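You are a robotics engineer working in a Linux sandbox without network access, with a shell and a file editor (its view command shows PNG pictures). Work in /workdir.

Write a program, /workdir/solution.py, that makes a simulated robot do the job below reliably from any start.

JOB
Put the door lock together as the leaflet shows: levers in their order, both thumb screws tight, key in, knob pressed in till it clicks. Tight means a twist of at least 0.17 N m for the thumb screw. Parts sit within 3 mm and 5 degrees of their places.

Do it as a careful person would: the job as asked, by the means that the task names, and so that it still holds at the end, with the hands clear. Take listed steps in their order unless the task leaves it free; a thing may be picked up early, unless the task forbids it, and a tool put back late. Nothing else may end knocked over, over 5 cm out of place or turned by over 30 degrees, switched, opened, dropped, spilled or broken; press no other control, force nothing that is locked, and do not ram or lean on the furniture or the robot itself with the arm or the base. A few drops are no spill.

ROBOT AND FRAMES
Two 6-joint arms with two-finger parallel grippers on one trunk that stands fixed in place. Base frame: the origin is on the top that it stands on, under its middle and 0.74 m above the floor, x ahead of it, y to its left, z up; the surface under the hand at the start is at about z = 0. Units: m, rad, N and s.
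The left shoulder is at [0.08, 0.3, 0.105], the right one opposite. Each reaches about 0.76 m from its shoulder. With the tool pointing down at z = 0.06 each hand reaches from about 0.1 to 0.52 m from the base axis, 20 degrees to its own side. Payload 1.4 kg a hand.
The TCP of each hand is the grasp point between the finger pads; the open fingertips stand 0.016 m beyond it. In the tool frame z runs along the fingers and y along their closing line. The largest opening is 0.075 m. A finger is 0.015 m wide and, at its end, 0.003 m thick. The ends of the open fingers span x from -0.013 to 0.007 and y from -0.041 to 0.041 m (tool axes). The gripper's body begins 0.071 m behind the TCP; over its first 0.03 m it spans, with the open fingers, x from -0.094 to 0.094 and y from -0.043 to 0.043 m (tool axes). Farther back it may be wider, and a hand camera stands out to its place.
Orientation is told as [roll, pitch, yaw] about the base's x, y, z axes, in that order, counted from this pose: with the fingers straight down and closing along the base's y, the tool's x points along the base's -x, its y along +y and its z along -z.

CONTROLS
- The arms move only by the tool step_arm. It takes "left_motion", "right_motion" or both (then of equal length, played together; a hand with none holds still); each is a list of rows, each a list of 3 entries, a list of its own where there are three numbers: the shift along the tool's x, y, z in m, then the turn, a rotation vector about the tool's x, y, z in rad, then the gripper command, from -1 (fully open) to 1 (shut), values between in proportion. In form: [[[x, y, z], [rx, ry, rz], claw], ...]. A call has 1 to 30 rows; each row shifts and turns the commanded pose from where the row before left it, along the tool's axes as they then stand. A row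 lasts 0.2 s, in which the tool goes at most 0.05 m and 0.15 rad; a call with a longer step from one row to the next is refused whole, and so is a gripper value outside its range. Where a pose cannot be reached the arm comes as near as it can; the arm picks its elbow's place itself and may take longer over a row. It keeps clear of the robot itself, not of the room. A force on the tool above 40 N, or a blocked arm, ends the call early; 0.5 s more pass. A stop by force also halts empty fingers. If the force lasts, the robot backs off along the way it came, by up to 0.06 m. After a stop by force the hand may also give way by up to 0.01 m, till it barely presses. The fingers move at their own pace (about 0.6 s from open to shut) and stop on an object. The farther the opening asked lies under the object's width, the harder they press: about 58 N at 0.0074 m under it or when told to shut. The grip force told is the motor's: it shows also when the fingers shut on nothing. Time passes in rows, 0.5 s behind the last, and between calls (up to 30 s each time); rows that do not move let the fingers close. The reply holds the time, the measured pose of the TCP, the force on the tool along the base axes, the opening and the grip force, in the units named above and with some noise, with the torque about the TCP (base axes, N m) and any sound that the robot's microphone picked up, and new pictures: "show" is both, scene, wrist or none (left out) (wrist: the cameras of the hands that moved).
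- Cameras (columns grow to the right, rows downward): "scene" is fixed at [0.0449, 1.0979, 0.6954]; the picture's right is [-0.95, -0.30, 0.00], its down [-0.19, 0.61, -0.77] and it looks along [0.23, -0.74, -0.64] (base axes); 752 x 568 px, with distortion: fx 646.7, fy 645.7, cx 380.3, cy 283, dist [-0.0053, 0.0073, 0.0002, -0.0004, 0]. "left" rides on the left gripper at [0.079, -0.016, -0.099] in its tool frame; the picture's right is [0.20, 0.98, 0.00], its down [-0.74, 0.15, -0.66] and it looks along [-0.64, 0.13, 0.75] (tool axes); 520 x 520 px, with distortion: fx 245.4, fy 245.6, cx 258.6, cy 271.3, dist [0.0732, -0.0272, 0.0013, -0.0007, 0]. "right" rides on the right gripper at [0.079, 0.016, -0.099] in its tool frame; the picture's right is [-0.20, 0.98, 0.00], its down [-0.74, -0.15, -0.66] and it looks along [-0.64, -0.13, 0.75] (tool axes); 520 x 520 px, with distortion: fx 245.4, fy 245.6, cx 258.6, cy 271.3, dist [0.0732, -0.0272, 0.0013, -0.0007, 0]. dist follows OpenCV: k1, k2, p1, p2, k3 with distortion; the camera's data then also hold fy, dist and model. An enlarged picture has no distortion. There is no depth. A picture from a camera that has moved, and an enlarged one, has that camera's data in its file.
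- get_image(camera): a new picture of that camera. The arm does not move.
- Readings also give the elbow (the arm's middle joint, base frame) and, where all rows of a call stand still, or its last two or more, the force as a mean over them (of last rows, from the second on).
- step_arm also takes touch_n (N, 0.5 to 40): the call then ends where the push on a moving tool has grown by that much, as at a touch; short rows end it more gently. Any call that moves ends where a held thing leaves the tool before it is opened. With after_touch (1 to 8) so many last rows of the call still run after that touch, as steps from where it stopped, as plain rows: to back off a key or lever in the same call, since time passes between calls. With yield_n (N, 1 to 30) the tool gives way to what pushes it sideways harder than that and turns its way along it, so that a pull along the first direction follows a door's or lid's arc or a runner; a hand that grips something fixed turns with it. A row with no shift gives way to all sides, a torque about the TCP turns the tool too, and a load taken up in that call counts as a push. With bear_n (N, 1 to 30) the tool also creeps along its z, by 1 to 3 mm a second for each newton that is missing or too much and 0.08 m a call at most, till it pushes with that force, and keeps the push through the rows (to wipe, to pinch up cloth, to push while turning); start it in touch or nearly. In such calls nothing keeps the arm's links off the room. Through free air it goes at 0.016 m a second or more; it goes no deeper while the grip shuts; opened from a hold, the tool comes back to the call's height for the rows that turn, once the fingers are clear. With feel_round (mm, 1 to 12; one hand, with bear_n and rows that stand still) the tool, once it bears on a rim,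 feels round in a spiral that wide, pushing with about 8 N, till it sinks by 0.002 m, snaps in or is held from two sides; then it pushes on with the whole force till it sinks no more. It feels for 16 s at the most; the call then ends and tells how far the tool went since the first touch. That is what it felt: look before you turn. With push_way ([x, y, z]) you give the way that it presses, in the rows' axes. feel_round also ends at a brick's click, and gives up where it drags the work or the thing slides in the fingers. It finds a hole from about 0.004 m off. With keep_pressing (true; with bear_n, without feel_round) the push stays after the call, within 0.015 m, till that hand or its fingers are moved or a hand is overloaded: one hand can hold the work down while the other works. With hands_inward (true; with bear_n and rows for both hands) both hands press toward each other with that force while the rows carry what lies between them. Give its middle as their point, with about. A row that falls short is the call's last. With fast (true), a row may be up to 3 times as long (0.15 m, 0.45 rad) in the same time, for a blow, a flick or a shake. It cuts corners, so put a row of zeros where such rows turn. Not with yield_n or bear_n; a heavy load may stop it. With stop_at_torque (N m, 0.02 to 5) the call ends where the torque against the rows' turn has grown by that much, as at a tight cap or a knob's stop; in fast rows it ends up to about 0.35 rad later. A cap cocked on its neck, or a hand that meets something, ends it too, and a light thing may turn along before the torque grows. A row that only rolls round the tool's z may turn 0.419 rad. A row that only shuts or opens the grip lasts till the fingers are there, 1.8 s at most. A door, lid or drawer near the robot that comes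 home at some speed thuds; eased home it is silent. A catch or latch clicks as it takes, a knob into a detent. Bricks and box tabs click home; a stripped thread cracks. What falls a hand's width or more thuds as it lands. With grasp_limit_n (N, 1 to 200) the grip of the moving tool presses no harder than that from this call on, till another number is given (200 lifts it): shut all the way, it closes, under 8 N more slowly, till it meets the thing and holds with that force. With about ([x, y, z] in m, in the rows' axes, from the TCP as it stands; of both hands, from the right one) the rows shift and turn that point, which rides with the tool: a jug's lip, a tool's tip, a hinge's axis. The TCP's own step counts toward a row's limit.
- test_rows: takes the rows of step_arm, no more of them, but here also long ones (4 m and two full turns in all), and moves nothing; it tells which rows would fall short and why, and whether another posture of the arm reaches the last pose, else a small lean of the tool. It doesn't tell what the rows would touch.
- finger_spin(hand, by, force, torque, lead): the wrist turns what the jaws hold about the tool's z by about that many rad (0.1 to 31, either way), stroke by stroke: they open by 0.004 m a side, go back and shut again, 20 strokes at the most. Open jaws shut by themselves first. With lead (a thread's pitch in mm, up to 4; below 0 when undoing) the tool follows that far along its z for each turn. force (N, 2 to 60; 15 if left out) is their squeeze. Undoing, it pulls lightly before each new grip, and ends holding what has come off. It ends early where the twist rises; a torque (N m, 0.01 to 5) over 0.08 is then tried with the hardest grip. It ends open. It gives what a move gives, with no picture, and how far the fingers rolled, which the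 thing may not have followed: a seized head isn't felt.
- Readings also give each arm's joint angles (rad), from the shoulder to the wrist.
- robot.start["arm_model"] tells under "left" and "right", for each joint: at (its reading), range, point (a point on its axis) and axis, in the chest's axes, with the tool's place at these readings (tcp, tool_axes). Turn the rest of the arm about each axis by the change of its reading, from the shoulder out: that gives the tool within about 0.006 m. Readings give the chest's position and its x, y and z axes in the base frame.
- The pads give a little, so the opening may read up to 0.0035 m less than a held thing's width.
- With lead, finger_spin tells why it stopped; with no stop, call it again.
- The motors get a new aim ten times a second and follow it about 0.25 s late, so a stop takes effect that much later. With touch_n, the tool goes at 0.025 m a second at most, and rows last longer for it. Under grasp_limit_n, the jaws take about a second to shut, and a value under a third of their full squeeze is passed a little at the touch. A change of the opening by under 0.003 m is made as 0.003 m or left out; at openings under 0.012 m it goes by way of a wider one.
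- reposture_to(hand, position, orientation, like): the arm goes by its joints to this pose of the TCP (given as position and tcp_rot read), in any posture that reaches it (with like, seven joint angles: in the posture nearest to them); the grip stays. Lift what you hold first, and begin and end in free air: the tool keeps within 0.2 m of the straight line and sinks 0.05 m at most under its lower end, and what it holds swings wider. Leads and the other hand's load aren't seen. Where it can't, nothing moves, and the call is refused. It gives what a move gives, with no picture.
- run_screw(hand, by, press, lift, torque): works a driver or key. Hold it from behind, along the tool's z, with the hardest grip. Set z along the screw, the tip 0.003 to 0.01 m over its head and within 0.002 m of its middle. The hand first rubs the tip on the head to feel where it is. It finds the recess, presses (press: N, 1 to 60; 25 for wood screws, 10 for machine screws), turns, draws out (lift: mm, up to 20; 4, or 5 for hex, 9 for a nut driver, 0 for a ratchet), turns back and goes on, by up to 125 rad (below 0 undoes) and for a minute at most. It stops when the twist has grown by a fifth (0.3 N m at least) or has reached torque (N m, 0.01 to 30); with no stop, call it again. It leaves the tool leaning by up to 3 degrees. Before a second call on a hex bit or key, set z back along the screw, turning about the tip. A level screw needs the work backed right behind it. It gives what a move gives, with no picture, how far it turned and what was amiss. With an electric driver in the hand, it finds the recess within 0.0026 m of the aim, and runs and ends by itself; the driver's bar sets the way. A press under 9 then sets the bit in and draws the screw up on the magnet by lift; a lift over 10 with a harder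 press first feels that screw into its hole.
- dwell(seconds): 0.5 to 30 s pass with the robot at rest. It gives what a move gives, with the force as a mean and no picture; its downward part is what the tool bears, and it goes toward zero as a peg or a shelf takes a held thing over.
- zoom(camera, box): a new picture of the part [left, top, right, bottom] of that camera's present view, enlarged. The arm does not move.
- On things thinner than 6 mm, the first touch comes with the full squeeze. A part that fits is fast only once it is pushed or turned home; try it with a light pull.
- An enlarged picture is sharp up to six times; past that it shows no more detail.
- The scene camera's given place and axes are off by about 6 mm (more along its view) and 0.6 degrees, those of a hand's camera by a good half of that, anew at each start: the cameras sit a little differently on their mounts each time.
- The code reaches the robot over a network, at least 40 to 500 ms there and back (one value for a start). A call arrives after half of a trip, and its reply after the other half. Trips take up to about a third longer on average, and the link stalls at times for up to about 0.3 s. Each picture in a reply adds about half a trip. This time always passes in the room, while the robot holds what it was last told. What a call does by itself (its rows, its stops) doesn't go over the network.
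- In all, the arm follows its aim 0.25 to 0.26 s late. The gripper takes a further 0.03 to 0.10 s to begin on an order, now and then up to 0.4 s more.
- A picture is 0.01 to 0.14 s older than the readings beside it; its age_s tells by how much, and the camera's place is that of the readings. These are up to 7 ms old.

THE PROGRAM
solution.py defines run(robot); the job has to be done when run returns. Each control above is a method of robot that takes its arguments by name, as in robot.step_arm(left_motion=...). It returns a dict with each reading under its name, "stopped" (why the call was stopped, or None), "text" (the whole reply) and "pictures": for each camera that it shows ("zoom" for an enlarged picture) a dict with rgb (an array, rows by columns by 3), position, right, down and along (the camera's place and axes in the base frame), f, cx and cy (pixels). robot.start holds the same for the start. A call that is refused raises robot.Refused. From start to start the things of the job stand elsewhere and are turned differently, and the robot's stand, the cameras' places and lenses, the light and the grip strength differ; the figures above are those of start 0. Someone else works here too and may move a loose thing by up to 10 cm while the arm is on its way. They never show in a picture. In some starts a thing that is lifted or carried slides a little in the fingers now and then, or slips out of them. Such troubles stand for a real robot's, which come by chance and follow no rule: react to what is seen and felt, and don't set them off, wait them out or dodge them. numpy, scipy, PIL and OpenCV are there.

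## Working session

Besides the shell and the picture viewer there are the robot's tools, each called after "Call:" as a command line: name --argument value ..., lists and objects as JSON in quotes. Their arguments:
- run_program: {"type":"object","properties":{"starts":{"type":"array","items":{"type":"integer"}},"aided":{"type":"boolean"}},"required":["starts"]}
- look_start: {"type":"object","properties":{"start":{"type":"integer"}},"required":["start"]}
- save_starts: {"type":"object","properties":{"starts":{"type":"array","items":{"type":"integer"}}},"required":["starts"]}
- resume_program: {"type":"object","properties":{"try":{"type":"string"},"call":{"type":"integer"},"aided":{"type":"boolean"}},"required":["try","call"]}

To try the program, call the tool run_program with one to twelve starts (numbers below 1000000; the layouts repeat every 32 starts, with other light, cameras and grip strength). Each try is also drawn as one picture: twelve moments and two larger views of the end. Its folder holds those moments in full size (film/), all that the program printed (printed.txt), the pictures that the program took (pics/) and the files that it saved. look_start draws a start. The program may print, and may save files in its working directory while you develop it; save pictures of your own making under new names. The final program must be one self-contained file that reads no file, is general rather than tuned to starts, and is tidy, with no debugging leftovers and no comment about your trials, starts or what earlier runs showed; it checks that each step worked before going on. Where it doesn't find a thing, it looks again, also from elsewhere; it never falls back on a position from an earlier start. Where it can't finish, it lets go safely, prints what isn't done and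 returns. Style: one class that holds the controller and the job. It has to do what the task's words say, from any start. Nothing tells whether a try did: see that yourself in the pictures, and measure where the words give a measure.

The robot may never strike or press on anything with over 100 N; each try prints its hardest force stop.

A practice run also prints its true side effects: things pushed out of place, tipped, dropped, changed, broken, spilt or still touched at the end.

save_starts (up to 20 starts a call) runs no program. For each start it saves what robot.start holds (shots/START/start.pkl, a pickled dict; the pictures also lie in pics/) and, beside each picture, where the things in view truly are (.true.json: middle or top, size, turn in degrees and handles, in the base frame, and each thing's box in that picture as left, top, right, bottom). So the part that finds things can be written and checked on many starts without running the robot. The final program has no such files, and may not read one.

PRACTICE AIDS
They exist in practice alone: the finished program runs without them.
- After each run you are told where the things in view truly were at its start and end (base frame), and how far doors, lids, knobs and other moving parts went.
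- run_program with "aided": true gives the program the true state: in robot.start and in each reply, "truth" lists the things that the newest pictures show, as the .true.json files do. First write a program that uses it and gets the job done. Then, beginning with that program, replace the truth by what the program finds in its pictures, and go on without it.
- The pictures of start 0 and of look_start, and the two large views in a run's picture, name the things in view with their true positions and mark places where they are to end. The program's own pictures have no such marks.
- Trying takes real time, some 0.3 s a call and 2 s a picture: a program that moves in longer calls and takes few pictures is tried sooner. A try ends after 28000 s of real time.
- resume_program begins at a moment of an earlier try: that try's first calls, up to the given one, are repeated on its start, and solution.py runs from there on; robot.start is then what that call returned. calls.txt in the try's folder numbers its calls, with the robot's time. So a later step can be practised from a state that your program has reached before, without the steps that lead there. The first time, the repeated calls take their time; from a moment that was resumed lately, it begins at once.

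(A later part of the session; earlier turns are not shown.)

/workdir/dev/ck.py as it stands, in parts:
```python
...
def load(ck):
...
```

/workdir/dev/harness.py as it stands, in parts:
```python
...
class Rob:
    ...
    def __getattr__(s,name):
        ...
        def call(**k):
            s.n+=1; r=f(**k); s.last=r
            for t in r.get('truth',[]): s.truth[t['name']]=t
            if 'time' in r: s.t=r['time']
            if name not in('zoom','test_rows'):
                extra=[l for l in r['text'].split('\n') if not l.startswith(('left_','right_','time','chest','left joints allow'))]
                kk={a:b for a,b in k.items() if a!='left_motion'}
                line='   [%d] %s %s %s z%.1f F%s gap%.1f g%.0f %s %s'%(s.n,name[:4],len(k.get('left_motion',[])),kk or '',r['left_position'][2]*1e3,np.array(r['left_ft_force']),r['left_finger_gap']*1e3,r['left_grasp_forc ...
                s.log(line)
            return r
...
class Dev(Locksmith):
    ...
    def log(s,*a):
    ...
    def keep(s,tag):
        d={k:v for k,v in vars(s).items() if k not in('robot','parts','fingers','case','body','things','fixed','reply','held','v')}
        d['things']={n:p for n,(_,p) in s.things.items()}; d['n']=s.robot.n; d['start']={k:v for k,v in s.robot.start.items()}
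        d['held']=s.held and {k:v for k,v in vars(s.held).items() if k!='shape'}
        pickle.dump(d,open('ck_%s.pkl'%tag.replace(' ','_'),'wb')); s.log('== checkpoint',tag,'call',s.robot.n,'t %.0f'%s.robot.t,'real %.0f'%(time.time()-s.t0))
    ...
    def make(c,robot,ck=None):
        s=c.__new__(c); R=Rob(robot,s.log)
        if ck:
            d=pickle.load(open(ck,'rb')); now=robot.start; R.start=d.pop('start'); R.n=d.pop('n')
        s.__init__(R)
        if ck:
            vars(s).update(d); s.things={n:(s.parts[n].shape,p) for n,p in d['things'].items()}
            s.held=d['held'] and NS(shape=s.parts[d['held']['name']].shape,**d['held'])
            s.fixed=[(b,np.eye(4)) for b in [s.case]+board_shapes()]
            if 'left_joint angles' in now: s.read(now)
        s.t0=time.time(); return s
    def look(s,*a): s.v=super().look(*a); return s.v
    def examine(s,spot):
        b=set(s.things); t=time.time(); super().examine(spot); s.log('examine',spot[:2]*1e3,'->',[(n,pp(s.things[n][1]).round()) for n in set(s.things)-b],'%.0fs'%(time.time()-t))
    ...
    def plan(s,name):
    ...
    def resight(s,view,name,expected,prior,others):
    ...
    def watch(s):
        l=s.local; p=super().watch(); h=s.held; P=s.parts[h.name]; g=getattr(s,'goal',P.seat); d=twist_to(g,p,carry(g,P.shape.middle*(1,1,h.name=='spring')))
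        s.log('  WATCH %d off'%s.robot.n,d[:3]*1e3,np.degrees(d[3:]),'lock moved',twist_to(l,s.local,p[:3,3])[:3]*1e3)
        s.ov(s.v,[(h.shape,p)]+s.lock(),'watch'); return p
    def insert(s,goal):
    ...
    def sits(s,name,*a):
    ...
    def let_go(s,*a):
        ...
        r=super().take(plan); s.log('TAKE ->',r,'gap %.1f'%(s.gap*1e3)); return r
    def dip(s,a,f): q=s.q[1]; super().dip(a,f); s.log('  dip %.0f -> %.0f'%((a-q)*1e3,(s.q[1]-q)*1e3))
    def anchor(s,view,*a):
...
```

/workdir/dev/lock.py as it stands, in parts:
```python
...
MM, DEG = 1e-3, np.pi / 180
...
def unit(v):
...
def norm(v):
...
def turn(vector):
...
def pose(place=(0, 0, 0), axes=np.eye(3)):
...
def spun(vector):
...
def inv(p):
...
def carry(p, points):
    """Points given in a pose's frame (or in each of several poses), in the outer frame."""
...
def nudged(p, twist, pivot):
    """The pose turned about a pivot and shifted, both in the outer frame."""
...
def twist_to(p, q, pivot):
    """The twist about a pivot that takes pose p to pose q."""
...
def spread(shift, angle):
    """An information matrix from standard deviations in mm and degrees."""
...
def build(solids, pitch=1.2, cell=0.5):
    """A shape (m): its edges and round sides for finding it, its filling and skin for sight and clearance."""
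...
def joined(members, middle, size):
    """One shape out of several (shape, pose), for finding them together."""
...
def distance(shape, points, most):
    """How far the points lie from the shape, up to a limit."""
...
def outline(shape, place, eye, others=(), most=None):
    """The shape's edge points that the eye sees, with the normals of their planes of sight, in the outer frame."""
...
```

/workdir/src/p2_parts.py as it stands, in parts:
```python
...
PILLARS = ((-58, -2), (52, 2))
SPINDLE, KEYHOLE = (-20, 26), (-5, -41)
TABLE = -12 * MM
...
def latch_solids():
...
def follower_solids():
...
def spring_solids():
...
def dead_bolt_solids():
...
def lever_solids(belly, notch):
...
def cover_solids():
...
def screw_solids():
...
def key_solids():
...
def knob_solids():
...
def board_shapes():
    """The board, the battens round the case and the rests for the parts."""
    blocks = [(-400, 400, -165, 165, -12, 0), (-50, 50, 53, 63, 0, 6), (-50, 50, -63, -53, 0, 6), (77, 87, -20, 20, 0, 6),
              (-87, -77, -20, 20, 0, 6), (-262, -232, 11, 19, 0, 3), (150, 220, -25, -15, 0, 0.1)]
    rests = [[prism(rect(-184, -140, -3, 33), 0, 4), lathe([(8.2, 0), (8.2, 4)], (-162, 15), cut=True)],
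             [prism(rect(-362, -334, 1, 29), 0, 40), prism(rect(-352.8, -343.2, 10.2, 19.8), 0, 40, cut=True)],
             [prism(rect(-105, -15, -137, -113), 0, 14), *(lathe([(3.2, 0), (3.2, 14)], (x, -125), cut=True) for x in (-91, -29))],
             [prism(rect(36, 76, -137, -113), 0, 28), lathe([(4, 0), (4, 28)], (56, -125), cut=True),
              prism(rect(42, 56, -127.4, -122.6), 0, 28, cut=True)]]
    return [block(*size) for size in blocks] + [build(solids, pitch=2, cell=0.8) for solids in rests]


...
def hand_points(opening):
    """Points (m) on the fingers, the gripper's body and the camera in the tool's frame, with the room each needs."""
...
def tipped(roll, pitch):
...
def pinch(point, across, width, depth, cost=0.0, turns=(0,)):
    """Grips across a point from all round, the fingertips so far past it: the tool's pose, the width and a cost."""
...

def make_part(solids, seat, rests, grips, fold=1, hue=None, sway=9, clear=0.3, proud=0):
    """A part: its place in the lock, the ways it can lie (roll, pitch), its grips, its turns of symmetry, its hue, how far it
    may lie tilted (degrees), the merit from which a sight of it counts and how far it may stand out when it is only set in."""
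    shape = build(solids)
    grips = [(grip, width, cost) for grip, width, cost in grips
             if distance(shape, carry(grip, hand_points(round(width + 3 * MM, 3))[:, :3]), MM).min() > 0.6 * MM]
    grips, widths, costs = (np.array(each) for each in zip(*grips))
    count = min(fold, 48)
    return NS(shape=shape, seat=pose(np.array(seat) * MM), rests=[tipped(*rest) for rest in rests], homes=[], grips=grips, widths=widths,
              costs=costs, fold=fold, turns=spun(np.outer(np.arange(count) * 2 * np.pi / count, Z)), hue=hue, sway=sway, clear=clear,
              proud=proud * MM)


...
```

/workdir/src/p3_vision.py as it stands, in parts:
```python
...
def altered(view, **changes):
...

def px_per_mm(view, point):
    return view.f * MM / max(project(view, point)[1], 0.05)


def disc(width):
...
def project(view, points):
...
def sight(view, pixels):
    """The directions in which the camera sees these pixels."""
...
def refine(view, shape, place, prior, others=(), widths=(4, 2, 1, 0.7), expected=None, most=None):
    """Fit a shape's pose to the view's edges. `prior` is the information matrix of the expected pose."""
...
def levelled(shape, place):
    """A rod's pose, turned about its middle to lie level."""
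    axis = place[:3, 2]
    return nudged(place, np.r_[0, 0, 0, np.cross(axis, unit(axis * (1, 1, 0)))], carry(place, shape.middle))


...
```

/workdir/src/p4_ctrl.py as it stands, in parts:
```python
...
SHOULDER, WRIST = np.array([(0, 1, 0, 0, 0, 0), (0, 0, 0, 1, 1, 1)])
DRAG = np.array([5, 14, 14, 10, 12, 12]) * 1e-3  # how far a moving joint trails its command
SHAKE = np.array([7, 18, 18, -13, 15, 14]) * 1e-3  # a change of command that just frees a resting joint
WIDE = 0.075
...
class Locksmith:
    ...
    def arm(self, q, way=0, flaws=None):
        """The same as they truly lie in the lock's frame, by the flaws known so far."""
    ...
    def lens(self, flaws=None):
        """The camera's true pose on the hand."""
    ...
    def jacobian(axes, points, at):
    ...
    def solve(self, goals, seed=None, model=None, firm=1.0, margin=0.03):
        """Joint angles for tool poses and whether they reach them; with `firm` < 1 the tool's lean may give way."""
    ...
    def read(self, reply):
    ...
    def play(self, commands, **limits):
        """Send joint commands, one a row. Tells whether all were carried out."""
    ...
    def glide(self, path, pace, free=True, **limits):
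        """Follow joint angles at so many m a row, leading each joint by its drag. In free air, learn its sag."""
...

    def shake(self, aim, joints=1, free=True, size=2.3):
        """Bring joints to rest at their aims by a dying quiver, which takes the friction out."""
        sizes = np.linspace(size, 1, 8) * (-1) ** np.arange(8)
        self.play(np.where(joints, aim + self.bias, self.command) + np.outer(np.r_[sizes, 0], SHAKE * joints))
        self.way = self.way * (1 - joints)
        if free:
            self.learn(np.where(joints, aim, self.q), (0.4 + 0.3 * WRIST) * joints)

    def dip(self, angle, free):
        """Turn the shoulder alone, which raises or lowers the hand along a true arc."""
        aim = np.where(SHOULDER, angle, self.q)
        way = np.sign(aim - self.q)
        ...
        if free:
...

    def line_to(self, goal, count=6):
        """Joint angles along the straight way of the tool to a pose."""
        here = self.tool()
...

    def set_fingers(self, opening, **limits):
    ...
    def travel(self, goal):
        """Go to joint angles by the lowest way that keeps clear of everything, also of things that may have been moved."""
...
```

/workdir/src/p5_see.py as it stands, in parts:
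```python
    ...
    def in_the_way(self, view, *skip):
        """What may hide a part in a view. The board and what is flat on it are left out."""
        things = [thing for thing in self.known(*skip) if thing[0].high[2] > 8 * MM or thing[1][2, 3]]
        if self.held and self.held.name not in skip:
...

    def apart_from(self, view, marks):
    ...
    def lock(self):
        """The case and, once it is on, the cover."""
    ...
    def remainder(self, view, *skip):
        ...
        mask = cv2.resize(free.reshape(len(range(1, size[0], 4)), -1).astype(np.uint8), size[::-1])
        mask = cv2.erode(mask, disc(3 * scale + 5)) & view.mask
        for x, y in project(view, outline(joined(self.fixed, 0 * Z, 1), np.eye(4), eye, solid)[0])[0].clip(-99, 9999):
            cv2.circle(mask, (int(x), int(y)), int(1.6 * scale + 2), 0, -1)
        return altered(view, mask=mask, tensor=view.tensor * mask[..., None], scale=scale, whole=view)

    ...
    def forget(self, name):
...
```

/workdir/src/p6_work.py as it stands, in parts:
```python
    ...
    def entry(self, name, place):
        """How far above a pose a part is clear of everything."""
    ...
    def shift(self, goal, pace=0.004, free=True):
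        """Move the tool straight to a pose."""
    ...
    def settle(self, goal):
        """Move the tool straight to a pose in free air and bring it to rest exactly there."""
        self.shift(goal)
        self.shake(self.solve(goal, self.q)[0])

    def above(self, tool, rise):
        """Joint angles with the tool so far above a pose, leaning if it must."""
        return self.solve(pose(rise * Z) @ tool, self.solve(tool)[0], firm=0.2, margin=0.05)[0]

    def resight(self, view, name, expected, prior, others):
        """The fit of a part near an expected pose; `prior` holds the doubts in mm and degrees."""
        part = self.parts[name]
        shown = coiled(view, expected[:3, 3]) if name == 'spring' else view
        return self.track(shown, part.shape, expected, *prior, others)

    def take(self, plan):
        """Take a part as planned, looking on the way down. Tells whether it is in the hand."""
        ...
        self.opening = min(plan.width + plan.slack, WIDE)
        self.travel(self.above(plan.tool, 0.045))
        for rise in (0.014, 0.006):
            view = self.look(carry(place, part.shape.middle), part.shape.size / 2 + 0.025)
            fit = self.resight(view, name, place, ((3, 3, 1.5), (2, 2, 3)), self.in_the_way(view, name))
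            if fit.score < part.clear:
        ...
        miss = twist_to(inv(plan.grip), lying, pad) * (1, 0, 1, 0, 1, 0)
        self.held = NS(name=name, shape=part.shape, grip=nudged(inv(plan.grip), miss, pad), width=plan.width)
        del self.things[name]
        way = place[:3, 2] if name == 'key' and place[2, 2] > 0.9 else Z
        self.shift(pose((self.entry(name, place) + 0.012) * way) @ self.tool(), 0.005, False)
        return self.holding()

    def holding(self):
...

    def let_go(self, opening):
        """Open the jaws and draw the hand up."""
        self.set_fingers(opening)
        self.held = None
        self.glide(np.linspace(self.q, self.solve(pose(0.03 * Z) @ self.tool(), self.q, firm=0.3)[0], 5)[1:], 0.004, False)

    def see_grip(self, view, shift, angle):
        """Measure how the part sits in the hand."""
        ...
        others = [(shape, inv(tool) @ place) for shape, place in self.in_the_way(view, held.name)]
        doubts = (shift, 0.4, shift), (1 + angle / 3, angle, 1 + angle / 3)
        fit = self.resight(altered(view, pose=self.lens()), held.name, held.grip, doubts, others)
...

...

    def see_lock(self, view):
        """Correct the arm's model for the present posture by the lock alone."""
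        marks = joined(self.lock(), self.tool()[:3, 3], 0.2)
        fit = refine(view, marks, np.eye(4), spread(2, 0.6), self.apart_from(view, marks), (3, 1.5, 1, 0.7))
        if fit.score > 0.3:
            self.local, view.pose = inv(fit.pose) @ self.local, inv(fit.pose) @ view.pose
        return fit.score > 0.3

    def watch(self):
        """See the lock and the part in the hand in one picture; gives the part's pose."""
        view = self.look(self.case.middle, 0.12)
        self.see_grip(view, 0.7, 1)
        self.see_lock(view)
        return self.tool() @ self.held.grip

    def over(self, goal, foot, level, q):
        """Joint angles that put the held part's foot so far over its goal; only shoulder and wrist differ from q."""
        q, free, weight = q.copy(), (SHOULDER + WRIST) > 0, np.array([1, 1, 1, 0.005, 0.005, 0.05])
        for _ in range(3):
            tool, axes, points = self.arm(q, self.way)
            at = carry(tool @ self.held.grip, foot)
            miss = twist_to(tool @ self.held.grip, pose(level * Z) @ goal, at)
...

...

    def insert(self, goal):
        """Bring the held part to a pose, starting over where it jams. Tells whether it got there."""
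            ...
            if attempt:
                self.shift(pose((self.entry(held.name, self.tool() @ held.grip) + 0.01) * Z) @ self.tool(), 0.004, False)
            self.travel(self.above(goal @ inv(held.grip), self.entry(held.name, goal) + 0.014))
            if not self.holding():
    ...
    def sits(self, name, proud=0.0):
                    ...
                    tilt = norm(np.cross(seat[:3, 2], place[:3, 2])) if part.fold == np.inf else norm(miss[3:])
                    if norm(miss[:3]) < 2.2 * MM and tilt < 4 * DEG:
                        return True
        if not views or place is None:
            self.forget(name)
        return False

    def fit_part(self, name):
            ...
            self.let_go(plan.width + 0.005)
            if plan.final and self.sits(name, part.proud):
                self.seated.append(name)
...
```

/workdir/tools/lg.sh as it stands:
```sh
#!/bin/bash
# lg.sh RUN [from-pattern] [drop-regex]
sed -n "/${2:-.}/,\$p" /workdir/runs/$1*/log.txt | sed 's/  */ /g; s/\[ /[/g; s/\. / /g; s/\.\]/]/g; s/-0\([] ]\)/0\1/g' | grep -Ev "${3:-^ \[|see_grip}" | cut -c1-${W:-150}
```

View /workdir/view/m.jpg

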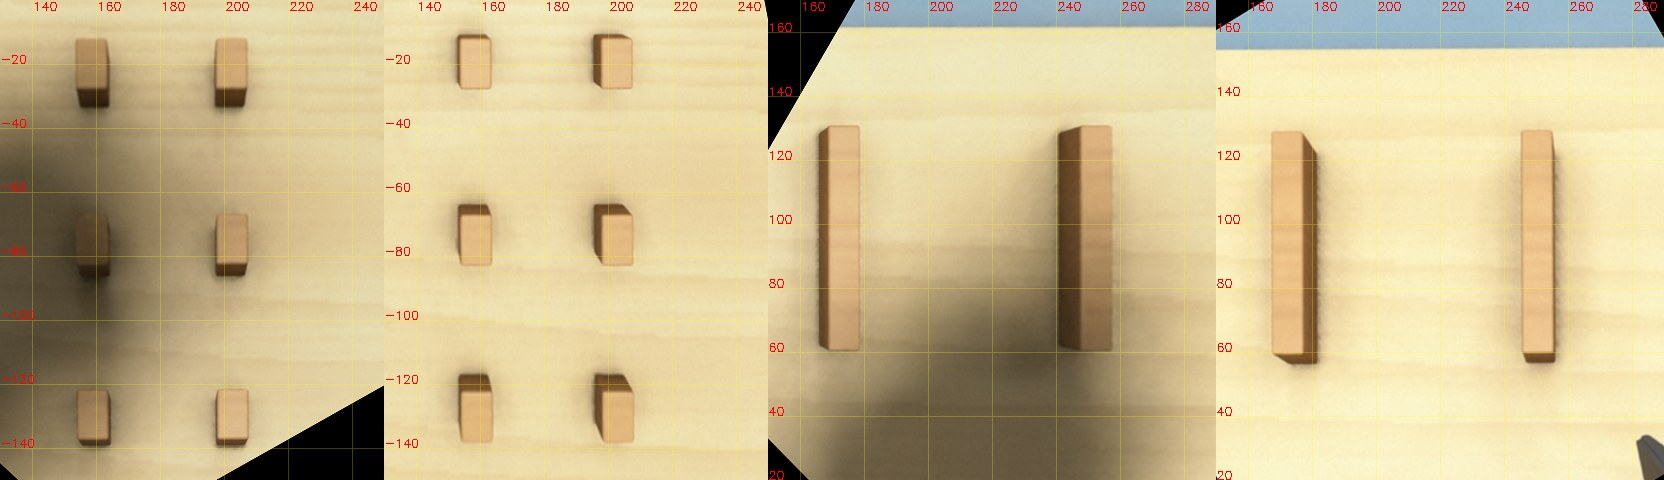

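```bash
cd /workdir && python - <<'E'
s=open('src/p2_parts.py').read()
s=s.replace("(-262, -232, 11, 19, 0, 3), (150, 220, -25, -15, 0, 0.1)]","(-262, -232, 11, 19, 0, 3), (168, 178, 60, 130, 0, 12), (246, 256, 60, 130, 0, 12)]\n    blocks += [(x - 5, x + 5, y - 8, y + 8, 0, 9) for x in (159, 202) for y in (-20, -75, -130)]")
a=s.index("def make_part(")
s=s[:a]+'''def make_part(solids, seat, sill, rests, grips, fold=1, hue=None, sway=9, clear=0.3, proud=0, lead=0):
    """A part of the lock.

    seat: its place; sill: how far above that it enters its closest fit; proud: how far it stands out when merely set in;
    lead: how far along the case it is kept off its place till it is past the sill; rests: how it can lie (roll, pitch);
    fold: its symmetry; sway: how far it may lie tilted (degrees); clear: the merit from which a sight of it counts.
    """
    shape = build(solids)
    grips = [(grip, width, cost) for grip, width, cost in grips
             if distance(shape, carry(grip, hand_points(round(width + 3 * MM, 3))[:, :3]), MM).min() > 0.6 * MM]
    grips, widths, costs = (np.array(each) for each in zip(*grips))
    count = min(fold, 48)
    return NS(shape=shape, seat=pose(np.array(seat) * MM), sill=sill * MM, proud=proud * MM, lead=lead * MM * X,
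              rests=[tipped(*rest) for rest in rests], homes=[], grips=grips, widths=widths, costs=costs, fold=fold,
              turns=spun(np.outer(np.arange(count) * 2 * np.pi / count, Z)), hue=hue, sway=sway, clear=clear)


def lock_parts():
    """The parts in the order of the leaflet."""
    flat, sides, half = [(0, 0), (180, 0)], [(90, 0), (-90, 0)], np.arange(0, 180, 10)
    grips = [grip for x in (10, 14, 18, 22) for depth in (3, 0) for grip in pinch((x, 0, 6), Y, 7.6, depth, abs(x - 14) / 20 + (3 - depth) / 3)]
    grips += pinch((43, 0, 9), Y, 21.4, 3, 1.5) + pinch((-14, 0, 6), Y, 41.6, 2, 1.5)
    parts = {'latch bolt': make_part(latch_solids(), (24.7, 26, 7), 20, [(0, 0), (180, -4)], grips, hue=38)}
    grips = pinch((0, 0, 16), Y, 17.9, 4, 0, half) + pinch((0, 0, 20), Y, 17.9, 3.5, 0.5, half) + pinch((-4, 0, 10), X, 25.9, 3, 0.8)
    parts['follower'] = make_part(follower_solids(), (*SPINDLE, 4), 3, flat + [(0, -90), (90, 15), (-90, 15)], grips, hue=22)
    grips = pinch((0, 0, 18.5), Y, 11, 3.5) + [(pose(13 * MM * Z, tipped(90, 0)) @ g, w, c) for g, w, c in pinch(0 * Z, Y, 26, 3.5, 2)[:1]]
    spring = parts['spring'] = make_part(spring_solids(), (-71, 26, 12.5), 20, [(0, 90)], grips, np.inf, sway=2, clear=0.17, lead=3)
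    spring.seat[:3, :3] = tipped(0, 90)
    spring.turns = np.vstack([spring.turns, pose(26 * MM * Z, tipped(0, 180)) @ spring.turns])
    grips = [grip for x in (32, 36) for depth in (3.5, 0) for grip in pinch((x, 0, 9.5), Y, 23.8, depth, (3.5 - depth) / 5)]
    grips += pinch((43.7, 0, 11.5), X, 37.2, 3, 1) + pinch((17, 0, 2), Y, 23.8, 1.2, 2) + pinch((46, 0, 9.5), Y, 23.8, 3.5, 1)
    parts['dead bolt'] = make_part(dead_bolt_solids(), (26.7, -22, 7), 20, [(0, 0), (180, -9)] + sides, grips)
    grips = pinch((-18, 0, 2.2), Y, 22, 3.7) + pinch((-18, 0, 2.2), Y, 22, 1.4, 1)
    for name, belly, notch, z, hue in (('brass', -9.5, -2.08, 10.9, 38), ('copper', -8, 0, 15.3, 23), ('blue', -6.5, 2.08, 19.6, 214)):
        parts[name + ' lever'] = make_part(lever_solids(belly, notch), (-14, -22, z), 26 - z, flat, grips, hue=hue, proud=1)
    grips = [grip for a in range(-45, 46, 15) for grip in pinch((0, 0, 9), turn(Z * (37.6 + a) * DEG) @ Y, 29.6, 4, (a / 40) ** 2)]
    parts['cover'] = make_part(cover_solids(), (0, 0, 27), 3, [(0, 0)], [(pose(np.r_[SPINDLE, 0] * MM) @ g, w, c) for g, w, c in grips])
    for name, at in zip(('first screw', 'second screw'), PILLARS):
        parts[name] = make_part(screw_solids(), (*at, 18.8), 9, flat + [(0, 90), (0, 52)], pinch((0, 0, 18), Y, 22.7, 4), np.inf,
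                                hue=38, clear=0.27, proud=4.7)
    grips = pinch((0, 0, 62), Y, 4.8, 8) + pinch((0, 0, 62), X, 26.1, 1.5, 1)
    key = parts['key'] = make_part(key_solids(), (*KEYHOLE, 4), 26, sides, grips, clear=0.25)
    key.homes = [pose((0.056, -0.125, 0), tipped(roll, pitch)) for roll in (-2, 2) for pitch in (-4, 2)]
    grips = pinch((0, 0, 67), Y, 46, 9, 0, half[:9])
    parts['knob'] = make_part(knob_solids(), (*SPINDLE, 6), 26, [(0, 75), (0, 88), (0, 0)], grips, 4, proud=8)
    return parts
'''
open('src/p2_parts.py','w').write(s)

s=open('src/p3_vision.py').read()
s=s.replace('''def px_per_mm(''','''def blanked(view, mask, points, radius):
    """A view that shows only what a mask leaves, and nothing within so many pixels of some points."""
    mask = mask & view.mask
    for x, y in project(view, points)[0].clip(-99, 9999):
        cv2.circle(mask, (int(x), int(y)), int(radius), 0, -1)
    return altered(view, mask=mask, tensor=view.tensor * mask[..., None])


def px_per_mm(''')
s=s.replace('''    """A rod's pose, turned about its middle to lie level."""
    axis = place[:3, 2]
    return nudged(place, np.r_[0, 0, 0, np.cross(axis, unit(axis * (1, 1, 0)))], carry(place, shape.middle))''','''    """A rod's pose, made level and set on the table or the board if it is about at their height."""
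    axis, middle = place[:3, 2], carry(place, shape.middle)
    rise = min(np.array([TABLE, 0]) + shape.high[0] - middle[2], key=abs)
    return nudged(place, np.r_[0, 0, rise * (abs(rise) < 4 * MM), np.cross(axis, unit(axis * (1, 1, 0)))], middle)''')
open('src/p3_vision.py','w').write(s)

s=open('src/p5_see.py').read()
s=s.replace('''        mask = cv2.erode(mask, disc(3 * scale + 5)) & view.mask
        for x, y in project(view, outline(joined(self.fixed, 0 * Z, 1), np.eye(4), eye, solid)[0])[0].clip(-99, 9999):
            cv2.circle(mask, (int(x), int(y)), int(1.6 * scale + 2), 0, -1)
        return altered(view, mask=mask, tensor=view.tensor * mask[..., None], scale=scale, whole=view)''','''        edges = outline(joined(self.fixed, 0 * Z, 1), np.eye(4), eye, solid)[0]
        return altered(blanked(view, cv2.erode(mask, disc(3 * scale + 5)), edges, 1.6 * scale + 2), scale=scale)''')
s=s.replace("if thing[0].high[2] > 8 * MM or thing[1][2, 3]]","if thing[0].high[2] > 8 * MM or thing[0].core is not None]")
open('src/p5_see.py','w').write(s)

s=open('src/p4_ctrl.py').read()
a=s.index("    def dip(self"); b=s.index("    def line_to(")
s=s[:a]+'''    def dip(self, angle, free=False):
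        """Turn the shoulder alone, which raises or lowers the hand along a true arc. Tells whether nothing held it back."""
        way = np.sign(angle - self.q[1])
        lead = self.bias[1] + way * DRAG[1]
        end = self.q[1] + lead
        while (angle - self.q[1]) * way > 0.003:
            ahead = (end - lead - self.q[1]) * way
            if ahead > 0.02 or self.reply['stopped']:
                return False
            end += way * np.clip((angle - self.q[1]) * way, 0.006, 0.1 if free else max(0.026 - ahead, 0.006))
            command = np.where(SHOULDER, end, self.command)
            self.play(np.linspace(self.command, command, int(norm(command - self.command) / 0.012) + 2)[1:])
        return True

'''+s[b:]
s=s.replace('''    def shake(self, aim, joints=1, free=True, size=2.3):
        """Bring joints to rest at their aims by a dying quiver, which takes the friction out."""
        sizes = np.linspace(size, 1, 8) * (-1) ** np.arange(8)
        self.play(np.where(joints, aim + self.bias, self.command) + np.outer(np.r_[sizes, 0], SHAKE * joints))
''','''    def shake(self, aim, joints=1, free=True, size=2.3, press=0.0):
        """Bring joints to rest at their aims by a dying quiver, which takes the friction out. Else the shoulder only presses."""
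        sizes = np.linspace(size, 1, 8) * (-1) ** np.arange(8)
        still = np.where(SHOULDER, self.q + self.bias + press, self.command)
        self.play(np.where(joints, aim + self.bias, still) + np.outer(np.r_[sizes, 0], SHAKE * joints))
''')
open('src/p4_ctrl.py','w').write(s)

s=open('src/p6_work.py').read()
s=s.replace('''        self.shift(goal)
        self.shake(self.solve(goal, self.q)[0])
''','''        self.shift(goal)
        for _ in range(3):
            self.shake(self.solve(goal, self.q)[0])
            if norm((self.tool() - goal)[:3, 3]) < 2 * MM:
                break

    def lift(self, rise):
        """Draw the hand straight up by a vector, making up for the sag under a load."""
        goal = pose(rise) @ self.tool()
        for _ in range(3):
            self.glide(self.solve(pose(np.outer(np.arange(1, 6) / 5, (goal - self.tool())[:3, 3])) @ self.tool(), self.q, firm=0.3)[0], 0.005)
            if (goal - self.tool())[2, 3] < 4 * MM:
                break
''')
s=s.replace('''            fit = self.resight(view, name, place, ((3, 3, 1.5), (2, 2, 3)), self.in_the_way(view, name))''','''            fit = self.resight(view, name, place, ((3, 3, 0.1 if name == 'spring' else 1.5), (2, 2, 3)), self.in_the_way(view, name))''')
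s=s.replace('''        self.travel(self.above(plan.tool, 0.045))
        for rise in''','''        if not self.travel(self.above(plan.tool, 0.045)):
            return False
        self.anchor(self.look(place[:3, 3], 0.2))
        for rise in''')
s=s.replace('''width=plan.width)
        del self.things[name]
        way = place[:3, 2] if name == 'key' and place[2, 2] > 0.9 else Z
        self.shift(pose((self.entry(name, place) + 0.012) * way) @ self.tool(), 0.005, False)
        return self.holding()''','''width=plan.width, sag=-self.bias)
        self.forget(name)
        self.lift((self.entry(name, place) + 0.016) * (place[:3, 2] if name == 'key' and place[2, 2] > 0.9 else Z))
        self.settle(self.tool())
        self.held.sag += self.bias
        return self.holding()''')
a=s.index("    def let_go(self"); b=s.index("    def see_grip(self")
s=s[:a]+'''    def let_go(self, opening):
        """Open the jaws and draw the hand up."""
        self.set_fingers(opening)
        self.bias, self.held = self.bias - (self.held.sag if self.held else 0), None
        self.lift(0.03 * Z)

'''+s[b:]
s=s.replace("doubts = (shift, 0.4, shift), (1","doubts = (shift, 0.3, 0.1 if held.name == 'spring' else shift), (1")
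a=s.index("    def see_lock(self"); b=s.index("    def watch(self")
s=s[:a]+'''    def see_lock(self, view):
        """Correct the arm's model for the present posture by the lock alone, or by the board where the cover hides it."""
        veiled = self.held and self.held.name == 'cover'
        marks, shown = joined(self.fixed if veiled else self.lock(), self.tool()[:3, 3], 0.2), view
        if self.held:
            edges = outline(self.held.shape, view.pose @ inv(self.lens()) @ self.held.grip, view.pose[:3, 3])[0]
            shown = blanked(view, view.mask, edges, 1.3 * px_per_mm(view, marks.middle) + 2)
        fit = refine(shown, marks, np.eye(4), spread(1.5, 0.5), self.apart_from(view, marks), (3, 1.5, 1, 0.7), self.local)
        seen = fit.score > 0.3 and norm(carry(inv(fit.pose) @ self.local, marks.middle) - marks.middle) < 5 * MM
        if seen:
            self.local, view.pose = inv(fit.pose) @ self.local, inv(fit.pose) @ view.pose
        return seen

    def see_board(self, view):
        """Note how the board lies under the case, which has some play between its battens."""
        marks = joined(self.fixed[1:], self.case.middle, 0.2)
        fit = refine(view, marks, np.eye(4), spread((1, 1, 0.01), (0.005, 0.005, 0.5)), self.apart_from(view, marks), (2, 1, 0.7))
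        if fit.score > 0.4:
            self.fixed[1:] = [(shape, fit.pose @ place) for shape, place in self.fixed[1:]]

'''+s[b:]
s=s.replace('''        self.see_grip(view, 0.7, 1)
        self.see_lock(view)''','''        if self.held.name != 'spring':
            self.see_grip(view, 0.7, 1)
        self.see_lock(view)''')
a=s.index("    def over(self"); b=s.index("    def insert(self")
s=s[:a]+'''    def over(self, goal, level, q=None):
        """Joint angles that put the held part's foot so far over its goal; only shoulder and wrist are moved for it."""
        q, free, weight = np.array(self.q if q is None else q), (SHOULDER + WRIST) > 0, np.array([1, 1, 1, 0.005, 0.005, 0.05])
        for _ in range(3):
            tool, axes, points = self.arm(q, self.way)
            at = carry(tool @ self.held.grip, self.held.foot)
            miss = twist_to(tool @ self.held.grip, pose(level * Z) @ goal, at)
            q[free] += np.linalg.lstsq(self.jacobian(axes, points, at)[:, free] * weight[:, None], miss * weight, rcond=None)[0]
        return q

    def height(self, goal):
        """How far the held part's foot is seen to stand above its goal."""
        return (carry(self.watch(), self.held.foot) - carry(goal, self.held.foot))[2]

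    def line_up(self, goal, sill):
        """Trim the wrist till the shoulder's arc takes the held part through the point so far above its goal."""
        held = self.held
        for trim in range(9):
            height = self.height(goal)
            q = self.over(goal, sill)
            meets = self.arm(np.where(SHOULDER, q, self.q), self.way)[0] @ held.grip
            if norm((carry(meets, held.sole) - carry(goal, held.sole))[:, :2]).max() > (0.3 + 0.07 * trim) * MM:
                self.shake(q, WRIST)
            elif height < sill + 7 * MM:
                return
            if height > sill + 7 * MM or height < sill + 1.5 * MM:
                self.dip(self.over(goal, sill + 4 * MM)[1], True)

    def sink(self, goal, sill):
        """Lower the held part by stages, jiggling it where it catches. Gives the height at which it stays, 0 if it is in."""
        proud, caught = self.parts[self.held.name].proud, 0
        height = self.height(goal)
        for _ in range(12):
            level = max(min(height - 6 * MM, sill - 3 * MM), -3 * MM)
            free = self.dip(self.over(goal, level)[1])
            height, caught = self.height(goal), (caught + 1) * (not free)
            if height < proud + (-1, 0.8, 1.6)[caught] * MM:
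                return 0.0
            if caught == 2 or not self.holding():
                break
            if caught:
                self.shake(self.over(goal, height), WRIST, False, 4, 0.015)
            else:
                self.shake(self.over(goal, max(height - 3 * MM, 0)), WRIST, False)
        return height

    def lower(self, goal):
        """Lower the held part to a pose from above, lining it up by sight. Tells whether it got there."""
        held, part = self.held, self.parts[self.held.name]
        heights = carry(goal, held.shape.skin)[:, 2]
        held.sole = held.shape.skin[heights < heights.min() + 2 * MM]
        held.foot, sill = (held.sole.min(0) + held.sole.max(0)) / 2, part.sill - (goal - part.seat)[2, 3]
        hover = self.over(goal, max(sill, self.entry(held.name, goal) - 2 * MM) + 0.009, self.solve(goal @ inv(held.grip), self.q)[0])
        self.glide(hover[None], 0.005)
        self.shake(hover)
        aim = pose(part.lead) @ goal
        for attempt in range(5):
            if not self.holding():
                break
            self.line_up(aim, sill)
            sill = self.sink(goal if attempt == 0 else aim, sill)
            if not sill:
                return True
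            aim = pose(part.lead * (sill > 0.01) + 0.5 * MM * attempt ** 0.6 * turn(2.4 * attempt * Z)[:, 0]) @ goal
            self.dip(self.over(aim, sill + 4 * MM)[1], True)
        return False

'''+s[b:]
s=s.replace("self.shift(pose((self.entry(held.name, self.tool() @ held.grip) + 0.01) * Z) @ self.tool(), 0.004, False)","self.lift((self.entry(held.name, self.tool() @ held.grip) + 0.012) * Z)")
s=s.replace("self.entry(held.name, goal) + 0.014))","self.entry(held.name, goal) + 0.018))")
s=s.replace('''                    if norm(miss[:3]) < 2.2 * MM and tilt < 4 * DEG:
                        return True''','''                    if norm(miss[:3]) < 2.2 * MM and tilt < 4 * DEG:
                        self.things[name] = part.shape, pose(np.clip((place - seat)[2, 3], 0, proud) * Z) @ seat
                        self.see_board(view)
                        return True''')
s=s.replace("self.sits(name, part.proud)","self.sits(name, part.proud + 2 * MM * (part.proud > 2 * MM))")
s=s.replace('''                self.forget(name)
                self.held = None
                continue''','''                self.forget(name)
                self.let_go(WIDE / 2)
                continue''')
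open('src/p6_work.py','w').write(s)

s=open('dev/harness.py').read()
s=s.replace("def dip(s,a,f): q=s.q[1]; super().dip(a,f); s.log('  dip %.0f -> %.0f'%((a-q)*1e3,(s.q[1]-q)*1e3))",
'''def dip(s,a,f=False): q=s.q[1]; r=super().dip(a,f); s.log('  dip %.0f -> %.0f'%((a-q)*1e3,(s.q[1]-q)*1e3),'' if r else 'HELD','lag %.0f'%((s.command-s.q-s.bias)[1]*1e3)); return r
    def shake(s,aim,joints=1,*a):
        q=s.q; super().shake(aim,joints,*a); s.log('  shake',np.round((aim-q)*1e3*joints),'miss',np.round((s.q-np.where(joints,aim,q))*1e3))''')
s=s.replace("s.fixed=[(b,np.eye(4)) for b in [s.case]+board_shapes()]","s.fixed=[(s.case,np.eye(4))]+[(b,d.get('board',np.eye(4))) for b in board_shapes()]")
s=s.replace("d['n']=s.robot.n;","d['n']=s.robot.n; d['board']=s.fixed[1][1];")
s=s.replace("'lock moved',","'L',")
open('dev/harness.py','w').write(s)
E
python tools/mk.py exp;  echo '{"ck":"/workdir/runs/021_start7/ck_brass_lever.pkl","parts":["spring","copper lever","blue lever","q=s.vantages(np.array([.216,.095,.01]),.22,(62,68))[0]; s.travel(q[norm(q-s.q).argmin()]); s.ov(s.look(np.array([.216,.095,.01]),.09),[],\"lip\")","cover","first screw"]}' > dev/cfg.json
```

```text
(no output)
```

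Call:
resume_program --try "021_start7" --call 263

```text
start 7: the program ran to its end; ended at 912 s after 295 calls; force stops 0; side effects: none; picture: runs/024_start7/film.png
truly, at the start (base frame, m): latch bolt middle [0.435, 0.495, 0.022], turned -90.0 degrees; spindle follower middle [0.378, 0.406, 0.026], turned -109.0 degrees; coil spring middle [0.505, 0.267, 0.006], turned -81.0 degrees; dead bolt middle [0.173, 0.532, 0.022], turned -75.0 degrees; brass lock lever middle [0.31, 0.064, 0.023], turned -90.0 degrees; copper lock lever middle [0.2, 0.064, 0.023], turned -90.0 degrees; blued lock lever middle [0.255, 0.064, 0.023], turned -90.0 degrees; lock cover middle [0.425, 0.035, 0.03], turned -90.0 degrees; door key middle [0.205, 0.198, 0.05], turned -90.0 degrees; thumb screw middle [0.284, 0.557, 0.025], turned 174.0 degrees; thumb screw middle [0.219, 0.421, 0.025], turned 55.0 degrees; door knob middle [0.317, 0.607, 0.027], turned -112.0 degrees; lock case middle [0.33, 0.25, 0.026], turned -90.0 degrees; lock parts board middle [0.33, 0.25, 0.026], turned -90.0 degrees; door lock leaflet middle [0.61, 0.516, 0.133], turned -91.0 degrees; striped cloth middle [0.626, -0.116, 0.026], its own corners [[0.558, -0.107, 0.001], [0.621, -0.235, 0.001], [0.604, -0.209, 0.057], [0.653, 0.046, 0.001]], 18% lying open
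truly, at the end (base frame, m): latch bolt middle [0.356, 0.225, 0.029], turned -90.0 degrees; spindle follower middle [0.355, 0.274, 0.03], turned -92.0 degrees; coil spring middle [0.355, 0.307, 0.025], turned -92.0 degrees; dead bolt middle [0.307, 0.223, 0.029], turned -89.0 degrees; brass lock lever middle [0.308, 0.264, 0.025], turned -90.0 degrees; copper lock lever middle [0.307, 0.264, 0.03], turned -90.0 degrees; lock cover middle [0.33, 0.25, 0.045], turned -90.0 degrees; door key middle [0.205, 0.198, 0.05], turned -90.0 degrees; thumb screw middle [0.328, 0.308, 0.048], turned 116.0 degrees; thumb screw middle [0.219, 0.421, 0.025], turned 55.0 degrees; door knob middle [0.317, 0.607, 0.027], turned -112.0 degrees; lock case middle [0.33, 0.25, 0.026], turned -90.0 degrees; lock parts board middle [0.33, 0.25, 0.026], turned -90.0 degrees; striped cloth middle [0.626, -0.116, 0.026], its own corners [[0.558, -0.107, 0.001], [0.621, -0.235, 0.001], [0.604, -0.209, 0.057], [0.653, 0.046, 0.001]], 18% lying open; door lock leaflet middle [0.61, 0.516, 0.133], turned -91.0 degrees
['latch bolt', 'follower', 'dead bolt', 'brass lever', 'spring', 'copper lever', 'blue lever', 'cover', 'first screw'] 558 571.5668749809265
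```

```bash
cd /workdir && tools/lg.sh 024 | grep -E "PLAN|TAKE|INSERT|SITS|checkpoint|examine|locate" | grep -v "checkpoint held" | cut -c1-100 | head -50; W=90 tools/lg.sh 024 "PLAN copper" | sed 's/ L \[.*//' | head -44
```

```text
PLAN spring STAGE tip [3.3 0 17.4] w 11.0+10 pick lean 18 goal lean 18 goal [-351.5 -121.3 6.4 -46.7
TAKE -> True gap 9.6
PLAN spring final tip [3.5 0 18 ] w 11.0+14 pick lean 9 goal lean 9 goal [-71 26 17.5 0 90 0 ] 2s
TAKE -> False gap 24.9
examine [-359 -99.6] -> [('spring', array([-354., -89., 6., 87., 57., -90]))] 9s
PLAN spring final tip [3.5 0 18.5] w 11.0+14 pick lean 2 goal lean 0 goal [-71 26 20.5 0 90 0 ] 2s
TAKE -> True gap 9.9
INSERT -> True
 locate 376 [0.4 -1.5 0.2] [0 -0.1 0.8]
SITS spring True
== checkpoint spring call 376 t 641 real 209
PLAN copper lever final tip [-18 0 -1.5] w 22.0+14 pick lean 1 goal lean 0 goal [-14 -22 15.3 0 0 0 
TAKE -> True gap 21.2
INSERT -> True
 locate 424 [-1.9 -0.1 2.8] [3 1.5 0.1]
 locate 426 [-0.8 0 1 ] [2 0.5 0.2]
SITS copper lever True
== checkpoint copper lever call 426 t 713 real 308
PLAN blue lever final tip [-18 0 -1.5] w 22.0+14 pick lean 0 goal lean 0 goal [-14 -22 19.6 0 0 0 ] 
TAKE -> True gap 21.2
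INSERT -> True
 locate 465 [-2.3 0.7 3.3] [4.9 1.3 0.2]
 locate 467 [-1 0.9 1.5] [3.4 0.2 0.1]
SITS blue lever True
== checkpoint blue lever call 467 t 774 real 399
PLAN cover final tip [-19.5 26.4 5 ] w 29.6+14 pick lean 9 goal lean 9 goal [0 0 27 0 0 0] 0s
TAKE -> True gap 29.3
INSERT -> True
 locate 519 [-0.1 0.3 1.6] [-0.7 0.3 0 ]
SITS cover True
== checkpoint cover call 519 t 853 real 506
PLAN first screw final tip [0 0 14] w 22.7+14 pick lean 1 goal lean 0 goal [-58 -2 18.8 0 0 135 ] 1s
TAKE -> True gap 21.2
INSERT -> True
 locate 558 [-1.1 0.7 2.4] [-0.5 -0.9 0 ]
SITS first screw True
== checkpoint first screw call 558 t 912 real 572
PLAN copper lever final tip [-18 0 -1.5] w 22.0+14 pick lean 1 goal lean 0 goal [-14 -22 1
 anchor 379 True [1.2 1.6 0 ]
 take 380 copper lever score 0.62 n 499 [1.3 1.1 -1.7] [3.2 -0.6 -0.1]
 shake [2 -10 -3 -6 4 2] miss [1 3 3 1 3 2]
 take 383 copper lever score 0.59 n 421 [-1 0.8 0.7] [-5.3 0.3 0 ]
 shake [1 7 -5 5 -4 7] miss [1 7 -2 0 1 0]
 shake [0 -1 -2 -1 0 0] miss [1 8 0 3 2 1]
 shake [-1 -8 0 -3 -2 -1] miss [0 4 -3 3 -2 -2]
TAKE -> True gap 21.2
 anchor 393 True [1.2 0.1 -0.5]
 shake [-1 -1 7 -9 8 -2] miss [2 -1 0 -2 -1 4]
 WATCH 397 off [-0.6 0 20.8] [3.8 -0.3 -0.2]
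 shake [0 0 0 -12 -3 4] miss [-2 3 -4 1 -3 -4]
 dip 28 -> 27 lag 21
 WATCH 401 off [0.4 1.5 14.7] [3.3 -0.5 -0.2]
 shake [0 0 0 1 0 3] miss [-5 1 -4 -3 0 3]
 WATCH 403 off [0.1 2.8 14.8] [3.5 -0.4 0.2]
 shake [0 0 0 7 -3 -3] miss [-1 1 -2 -4 -1 -2]
 WATCH 405 off [0.4 2.5 14.7] [3.4 -0.5 0 ]
 shake [0 0 0 5 -2 0] miss [-2 2 -3 0 -1 2]
 WATCH 407 off [0.2 1.5 15 ] [3.2 -0.5 0.3]
 WATCH 408 off [0.3 1.5 14.9] [3.3 -0.6 0.2]
 dip 32 -> 40 lag 18
 WATCH 412 off [0.1 -0.2 6.1] [1.4 -0.1 0.3]
 shake [0 0 0 -4 0 -5] miss [1 0 -3 2 -1 0]
 dip 30 -> 28 lag 30
 WATCH 417 off [-0.2 -0.5 1 ] [0.1 0.2 0 ]
 shake [0 0 0 -3 -1 -1] miss [-1 -1 -4 4 -2 1]
 dip 22 -> 2 HELD lag 40
 WATCH 421 off [0.1 -0.1 0.6] [0.3 0.1 0.1]
INSERT -> True
== checkpoint held copper lever call 421 t 704 real 297
 locate 424 [-1.9 -0.1 2.8] [3 1.5 0.1]
 anchor 426 True [0.5 0 -0.1]
 locate 426 [-0.8 0 1 ] [2 0.5 0.2]
SITS copper lever True
== checkpoint copper lever call 426 t 713 real 308
PLAN blue lever final tip [-18 0 -1.5] w 22.0+14 pick lean 0 goal lean 0 goal [-14 -22 19.
 anchor 428 True [-0.6 -1.4 1.2]
 take 429 blue lever score 0.64 n 503 [-2.1 -1.5 1.9] [3.8 0.5 -0.3]
 shake [1 -5 7 -2 0 5] miss [2 12 -3 2 5 -2]
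 shake [-2 -12 3 -2 -5 2] miss [2 2 4 -2 4 0]
 take 433 blue lever score 0.66 n 427 [0.8 0.5 -1.3] [-2.2 -0.7 -0.1]
 shake [-4 6 1 0 -1 0] miss [0 7 0 -2 -1 -3]
```

```bash
cd /workdir && cat > dev/x1.py <<'E'
from lock import *
def tr(s):
    r=s.robot.get_image(camera='left'); t=[t for t in r.get('truth',[]) if t['name']=='thumb screw']
    t=min(t,key=lambda t:np.hypot(t['centre'][0]-.328,t['centre'][1]-.308)); return t
def spin(s,name,forces):
    part=s.parts[name]; place=pose(.0027*Z)@part.seat
    g=part.grips[np.argmin(part.grips[:,2,2])]; T=place@part.turns@g; q,r=s.solve(T); mid=T[np.argmin(abs(q[:,5])+9*~r)]
    arc=mid@spun(np.outer(np.linspace(-1.65,1.65,34),Z)); s.opening=.034
    Q,r=s.solve(arc); print(r.all(),Q[0],Q[-1])
    s.travel(s.above(arc[-1],.03)); s.anchor(s.look(s.case.middle,.15)); s.travel(s.above(arc[0],.03)); s.anchor(s.look(s.case.middle,.15))
    s.settle(pose(.016*Z)@arc[0]); s.see_lock(s.look(s.case.middle,.12)); s.settle(pose(.005*Z)@arc[0]); s.shift(arc[0],.003,False)
    print(tr(s))
    for F in forces:
        Q=s.solve(arc)[0]; e0=(s.tool()-arc[0])[:3,3]*1e3
        s.set_fingers(0,grasp_limit_n=F); s.play([s.command]*2); out=[]
        for k in range(3):
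            s.glide(Q[1+11*k:12+11*k],.035,False); r=s.reply
            out.append('Tz%.2f lag%.0f e%s'%(r['left_wrist_torque'][2],(s.command-s.bias-s.q)[5]*1e3,np.round((s.tool()-arc[11+11*k])[:3,3]*1e3).astype(int)))
        g=r['left_grasp_force']; t=tr(s); line='F%d g%.0f e0%s %s turn %s z%.0f'%(F,g,np.round(e0).astype(int),' '.join(out),t.get('turn_deg',t.get('turn')),t['centre'][2]*1e3); s.log('STROKE',line)
        s.set_fingers(.034); s.glide(Q[::-1][1:],.04); s.shake(Q[0])
E
python - <<'E'
s=open('/workdir/dev/harness.py').read()
s=s.replace("def look(s,*a): s.v=super().look(*a); return s.v","def look(s,*a):\n        q=s.q; s.v=super().look(*a); s.log('   [look] dq',(s.q-q)*1e3); return s.v")
open('/workdir/dev/harness.py','w').write(s)
E
echo '{"ck":"/workdir/runs/024_start7/ck_first_screw.pkl","parts":["import x1; x1.spin(s,\"first screw\",[8]*12+[12,16,22,30,40,58])"]}' > dev/cfg.json
```

```text
(no output)
```

Call:
resume_program --try "024_start7" --call 558 --aided true

```text
start 7: the program ran to its end; ended at 939 s after 13 calls; force stops 1, the hardest at 40 N; side effects: none; picture: runs/025_start7/film.png
truly, at the start (base frame, m): latch bolt middle [0.435, 0.495, 0.022], turned -90.0 degrees; spindle follower middle [0.378, 0.406, 0.026], turned -109.0 degrees; coil spring middle [0.505, 0.267, 0.006], turned -81.0 degrees; dead bolt middle [0.173, 0.532, 0.022], turned -75.0 degrees; brass lock lever middle [0.31, 0.064, 0.023], turned -90.0 degrees; copper lock lever middle [0.2, 0.064, 0.023], turned -90.0 degrees; blued lock lever middle [0.255, 0.064, 0.023], turned -90.0 degrees; lock cover middle [0.425, 0.035, 0.03], turned -90.0 degrees; door key middle [0.205, 0.198, 0.05], turned -90.0 degrees; thumb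 screw middle [0.284, 0.557, 0.025], turned 174.0 degrees; thumb screw middle [0.219, 0.421, 0.025], turned 55.0 degrees; door knob middle [0.317, 0.607, 0.027], turned -112.0 degrees; lock case middle [0.33, 0.25, 0.026], turned -90.0 degrees; lock parts board middle [0.33, 0.25, 0.026], turned -90.0 degrees; door lock leaflet middle [0.61, 0.516, 0.133], turned -91.0 degrees; striped cloth middle [0.626, -0.116, 0.026], its own corners [[0.558, -0.107, 0.001], [0.621, -0.235, 0.001], [0.604, -0.209, 0.057], [0.653, 0.046, 0.001]], 18% lying open
truly, at the end (base frame, m): latch bolt middle [0.356, 0.226, 0.029], turned -90.0 degrees; spindle follower middle [0.356, 0.274, 0.03], turned -91.0 degrees; coil spring middle [0.284, 0.821, 0.006], turned -7.0 degrees; dead bolt middle [0.308, 0.223, 0.029], turned -89.0 degrees; lock cover middle [0.33, 0.25, 0.045], turned -90.0 degrees; door key middle [0.205, 0.198, 0.05], turned -90.0 degrees; thumb screw middle [0.302, 0.555, 0.024], turned -87.0 degrees; thumb screw middle [0.219, 0.421, 0.025], turned 55.0 degrees; door knob middle [0.317, 0.607, 0.027], turned -112.0 degrees; lock case middle [0.33, 0.25, 0.026], turned -90.0 degrees; lock parts board middle [0.33, 0.25, 0.026], turned -90.0 degrees; striped cloth middle [0.626, -0.116, 0.026], its own corners [[0.558, -0.107, 0.001], [0.621, -0.235, 0.001], [0.604, -0.209, 0.057], [0.653, 0.046, 0.001]], 18% lying open; door lock leaflet middle [0.61, 0.516, 0.133], turned -91.0 degrees
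True [-0.2  0.   2.1  1.   1.6  1.5] [ 0.1 -0.   2.1  1.   1.6 -1.5]
thumb screw']
  File "/workdir/dev/harness.py", line 18, in call
    line='   [%d] %s %s %s z%.1f F%s gap%.1f g%.0f %s %s'%(s.n,name[:4],len(k.get('left_motion',[])),kk or '',r['left_position'][2]*1e3,np.array(r['left_ft_force']),r['left_finger_gap']*1e3,r['left_grasp_force'],'STOP '+r['stopped'] if r['stopped'] else '',' '.join(extra)[:300])
                                                                                                              ~^^^^^^^^^^^^^^^^^
KeyError: 'left_position'

['latch bolt', 'follower', 'dead bolt', 'brass lever', 'spring', 'copper lever', 'blue lever', 'cover', 'first screw'] 571 25.948309898376465
```

```bash
cd /workdir && sed -i "s/if name not in('zoom','test_rows'):/if name not in('zoom','test_rows','get_image'):/" dev/harness.py && grep "\[look\]" runs/025*/log.txt
echo '{"ck":"/workdir/runs/021_start7/ck_brass_lever.pkl","parts":["cover","first screw","import x1; x1.spin(s,\"first screw\",[8]*12+[12,16,22,30,40,58])"]}' > dev/cfg.json; python tools/mont.py view/m.jpg 1 700 runs/024*/ov/*lip.jpg
```

```text
   [look] dq [ 1.1 -3.2  4.8 -2.2  2.  -1.6]
   [look] dq [-1.   1.8 -0.3 -0.4 -0.9  0.8]
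   [look] dq [-1.8  1.9 -2.  -0.6 -1.1 -0.5]
```

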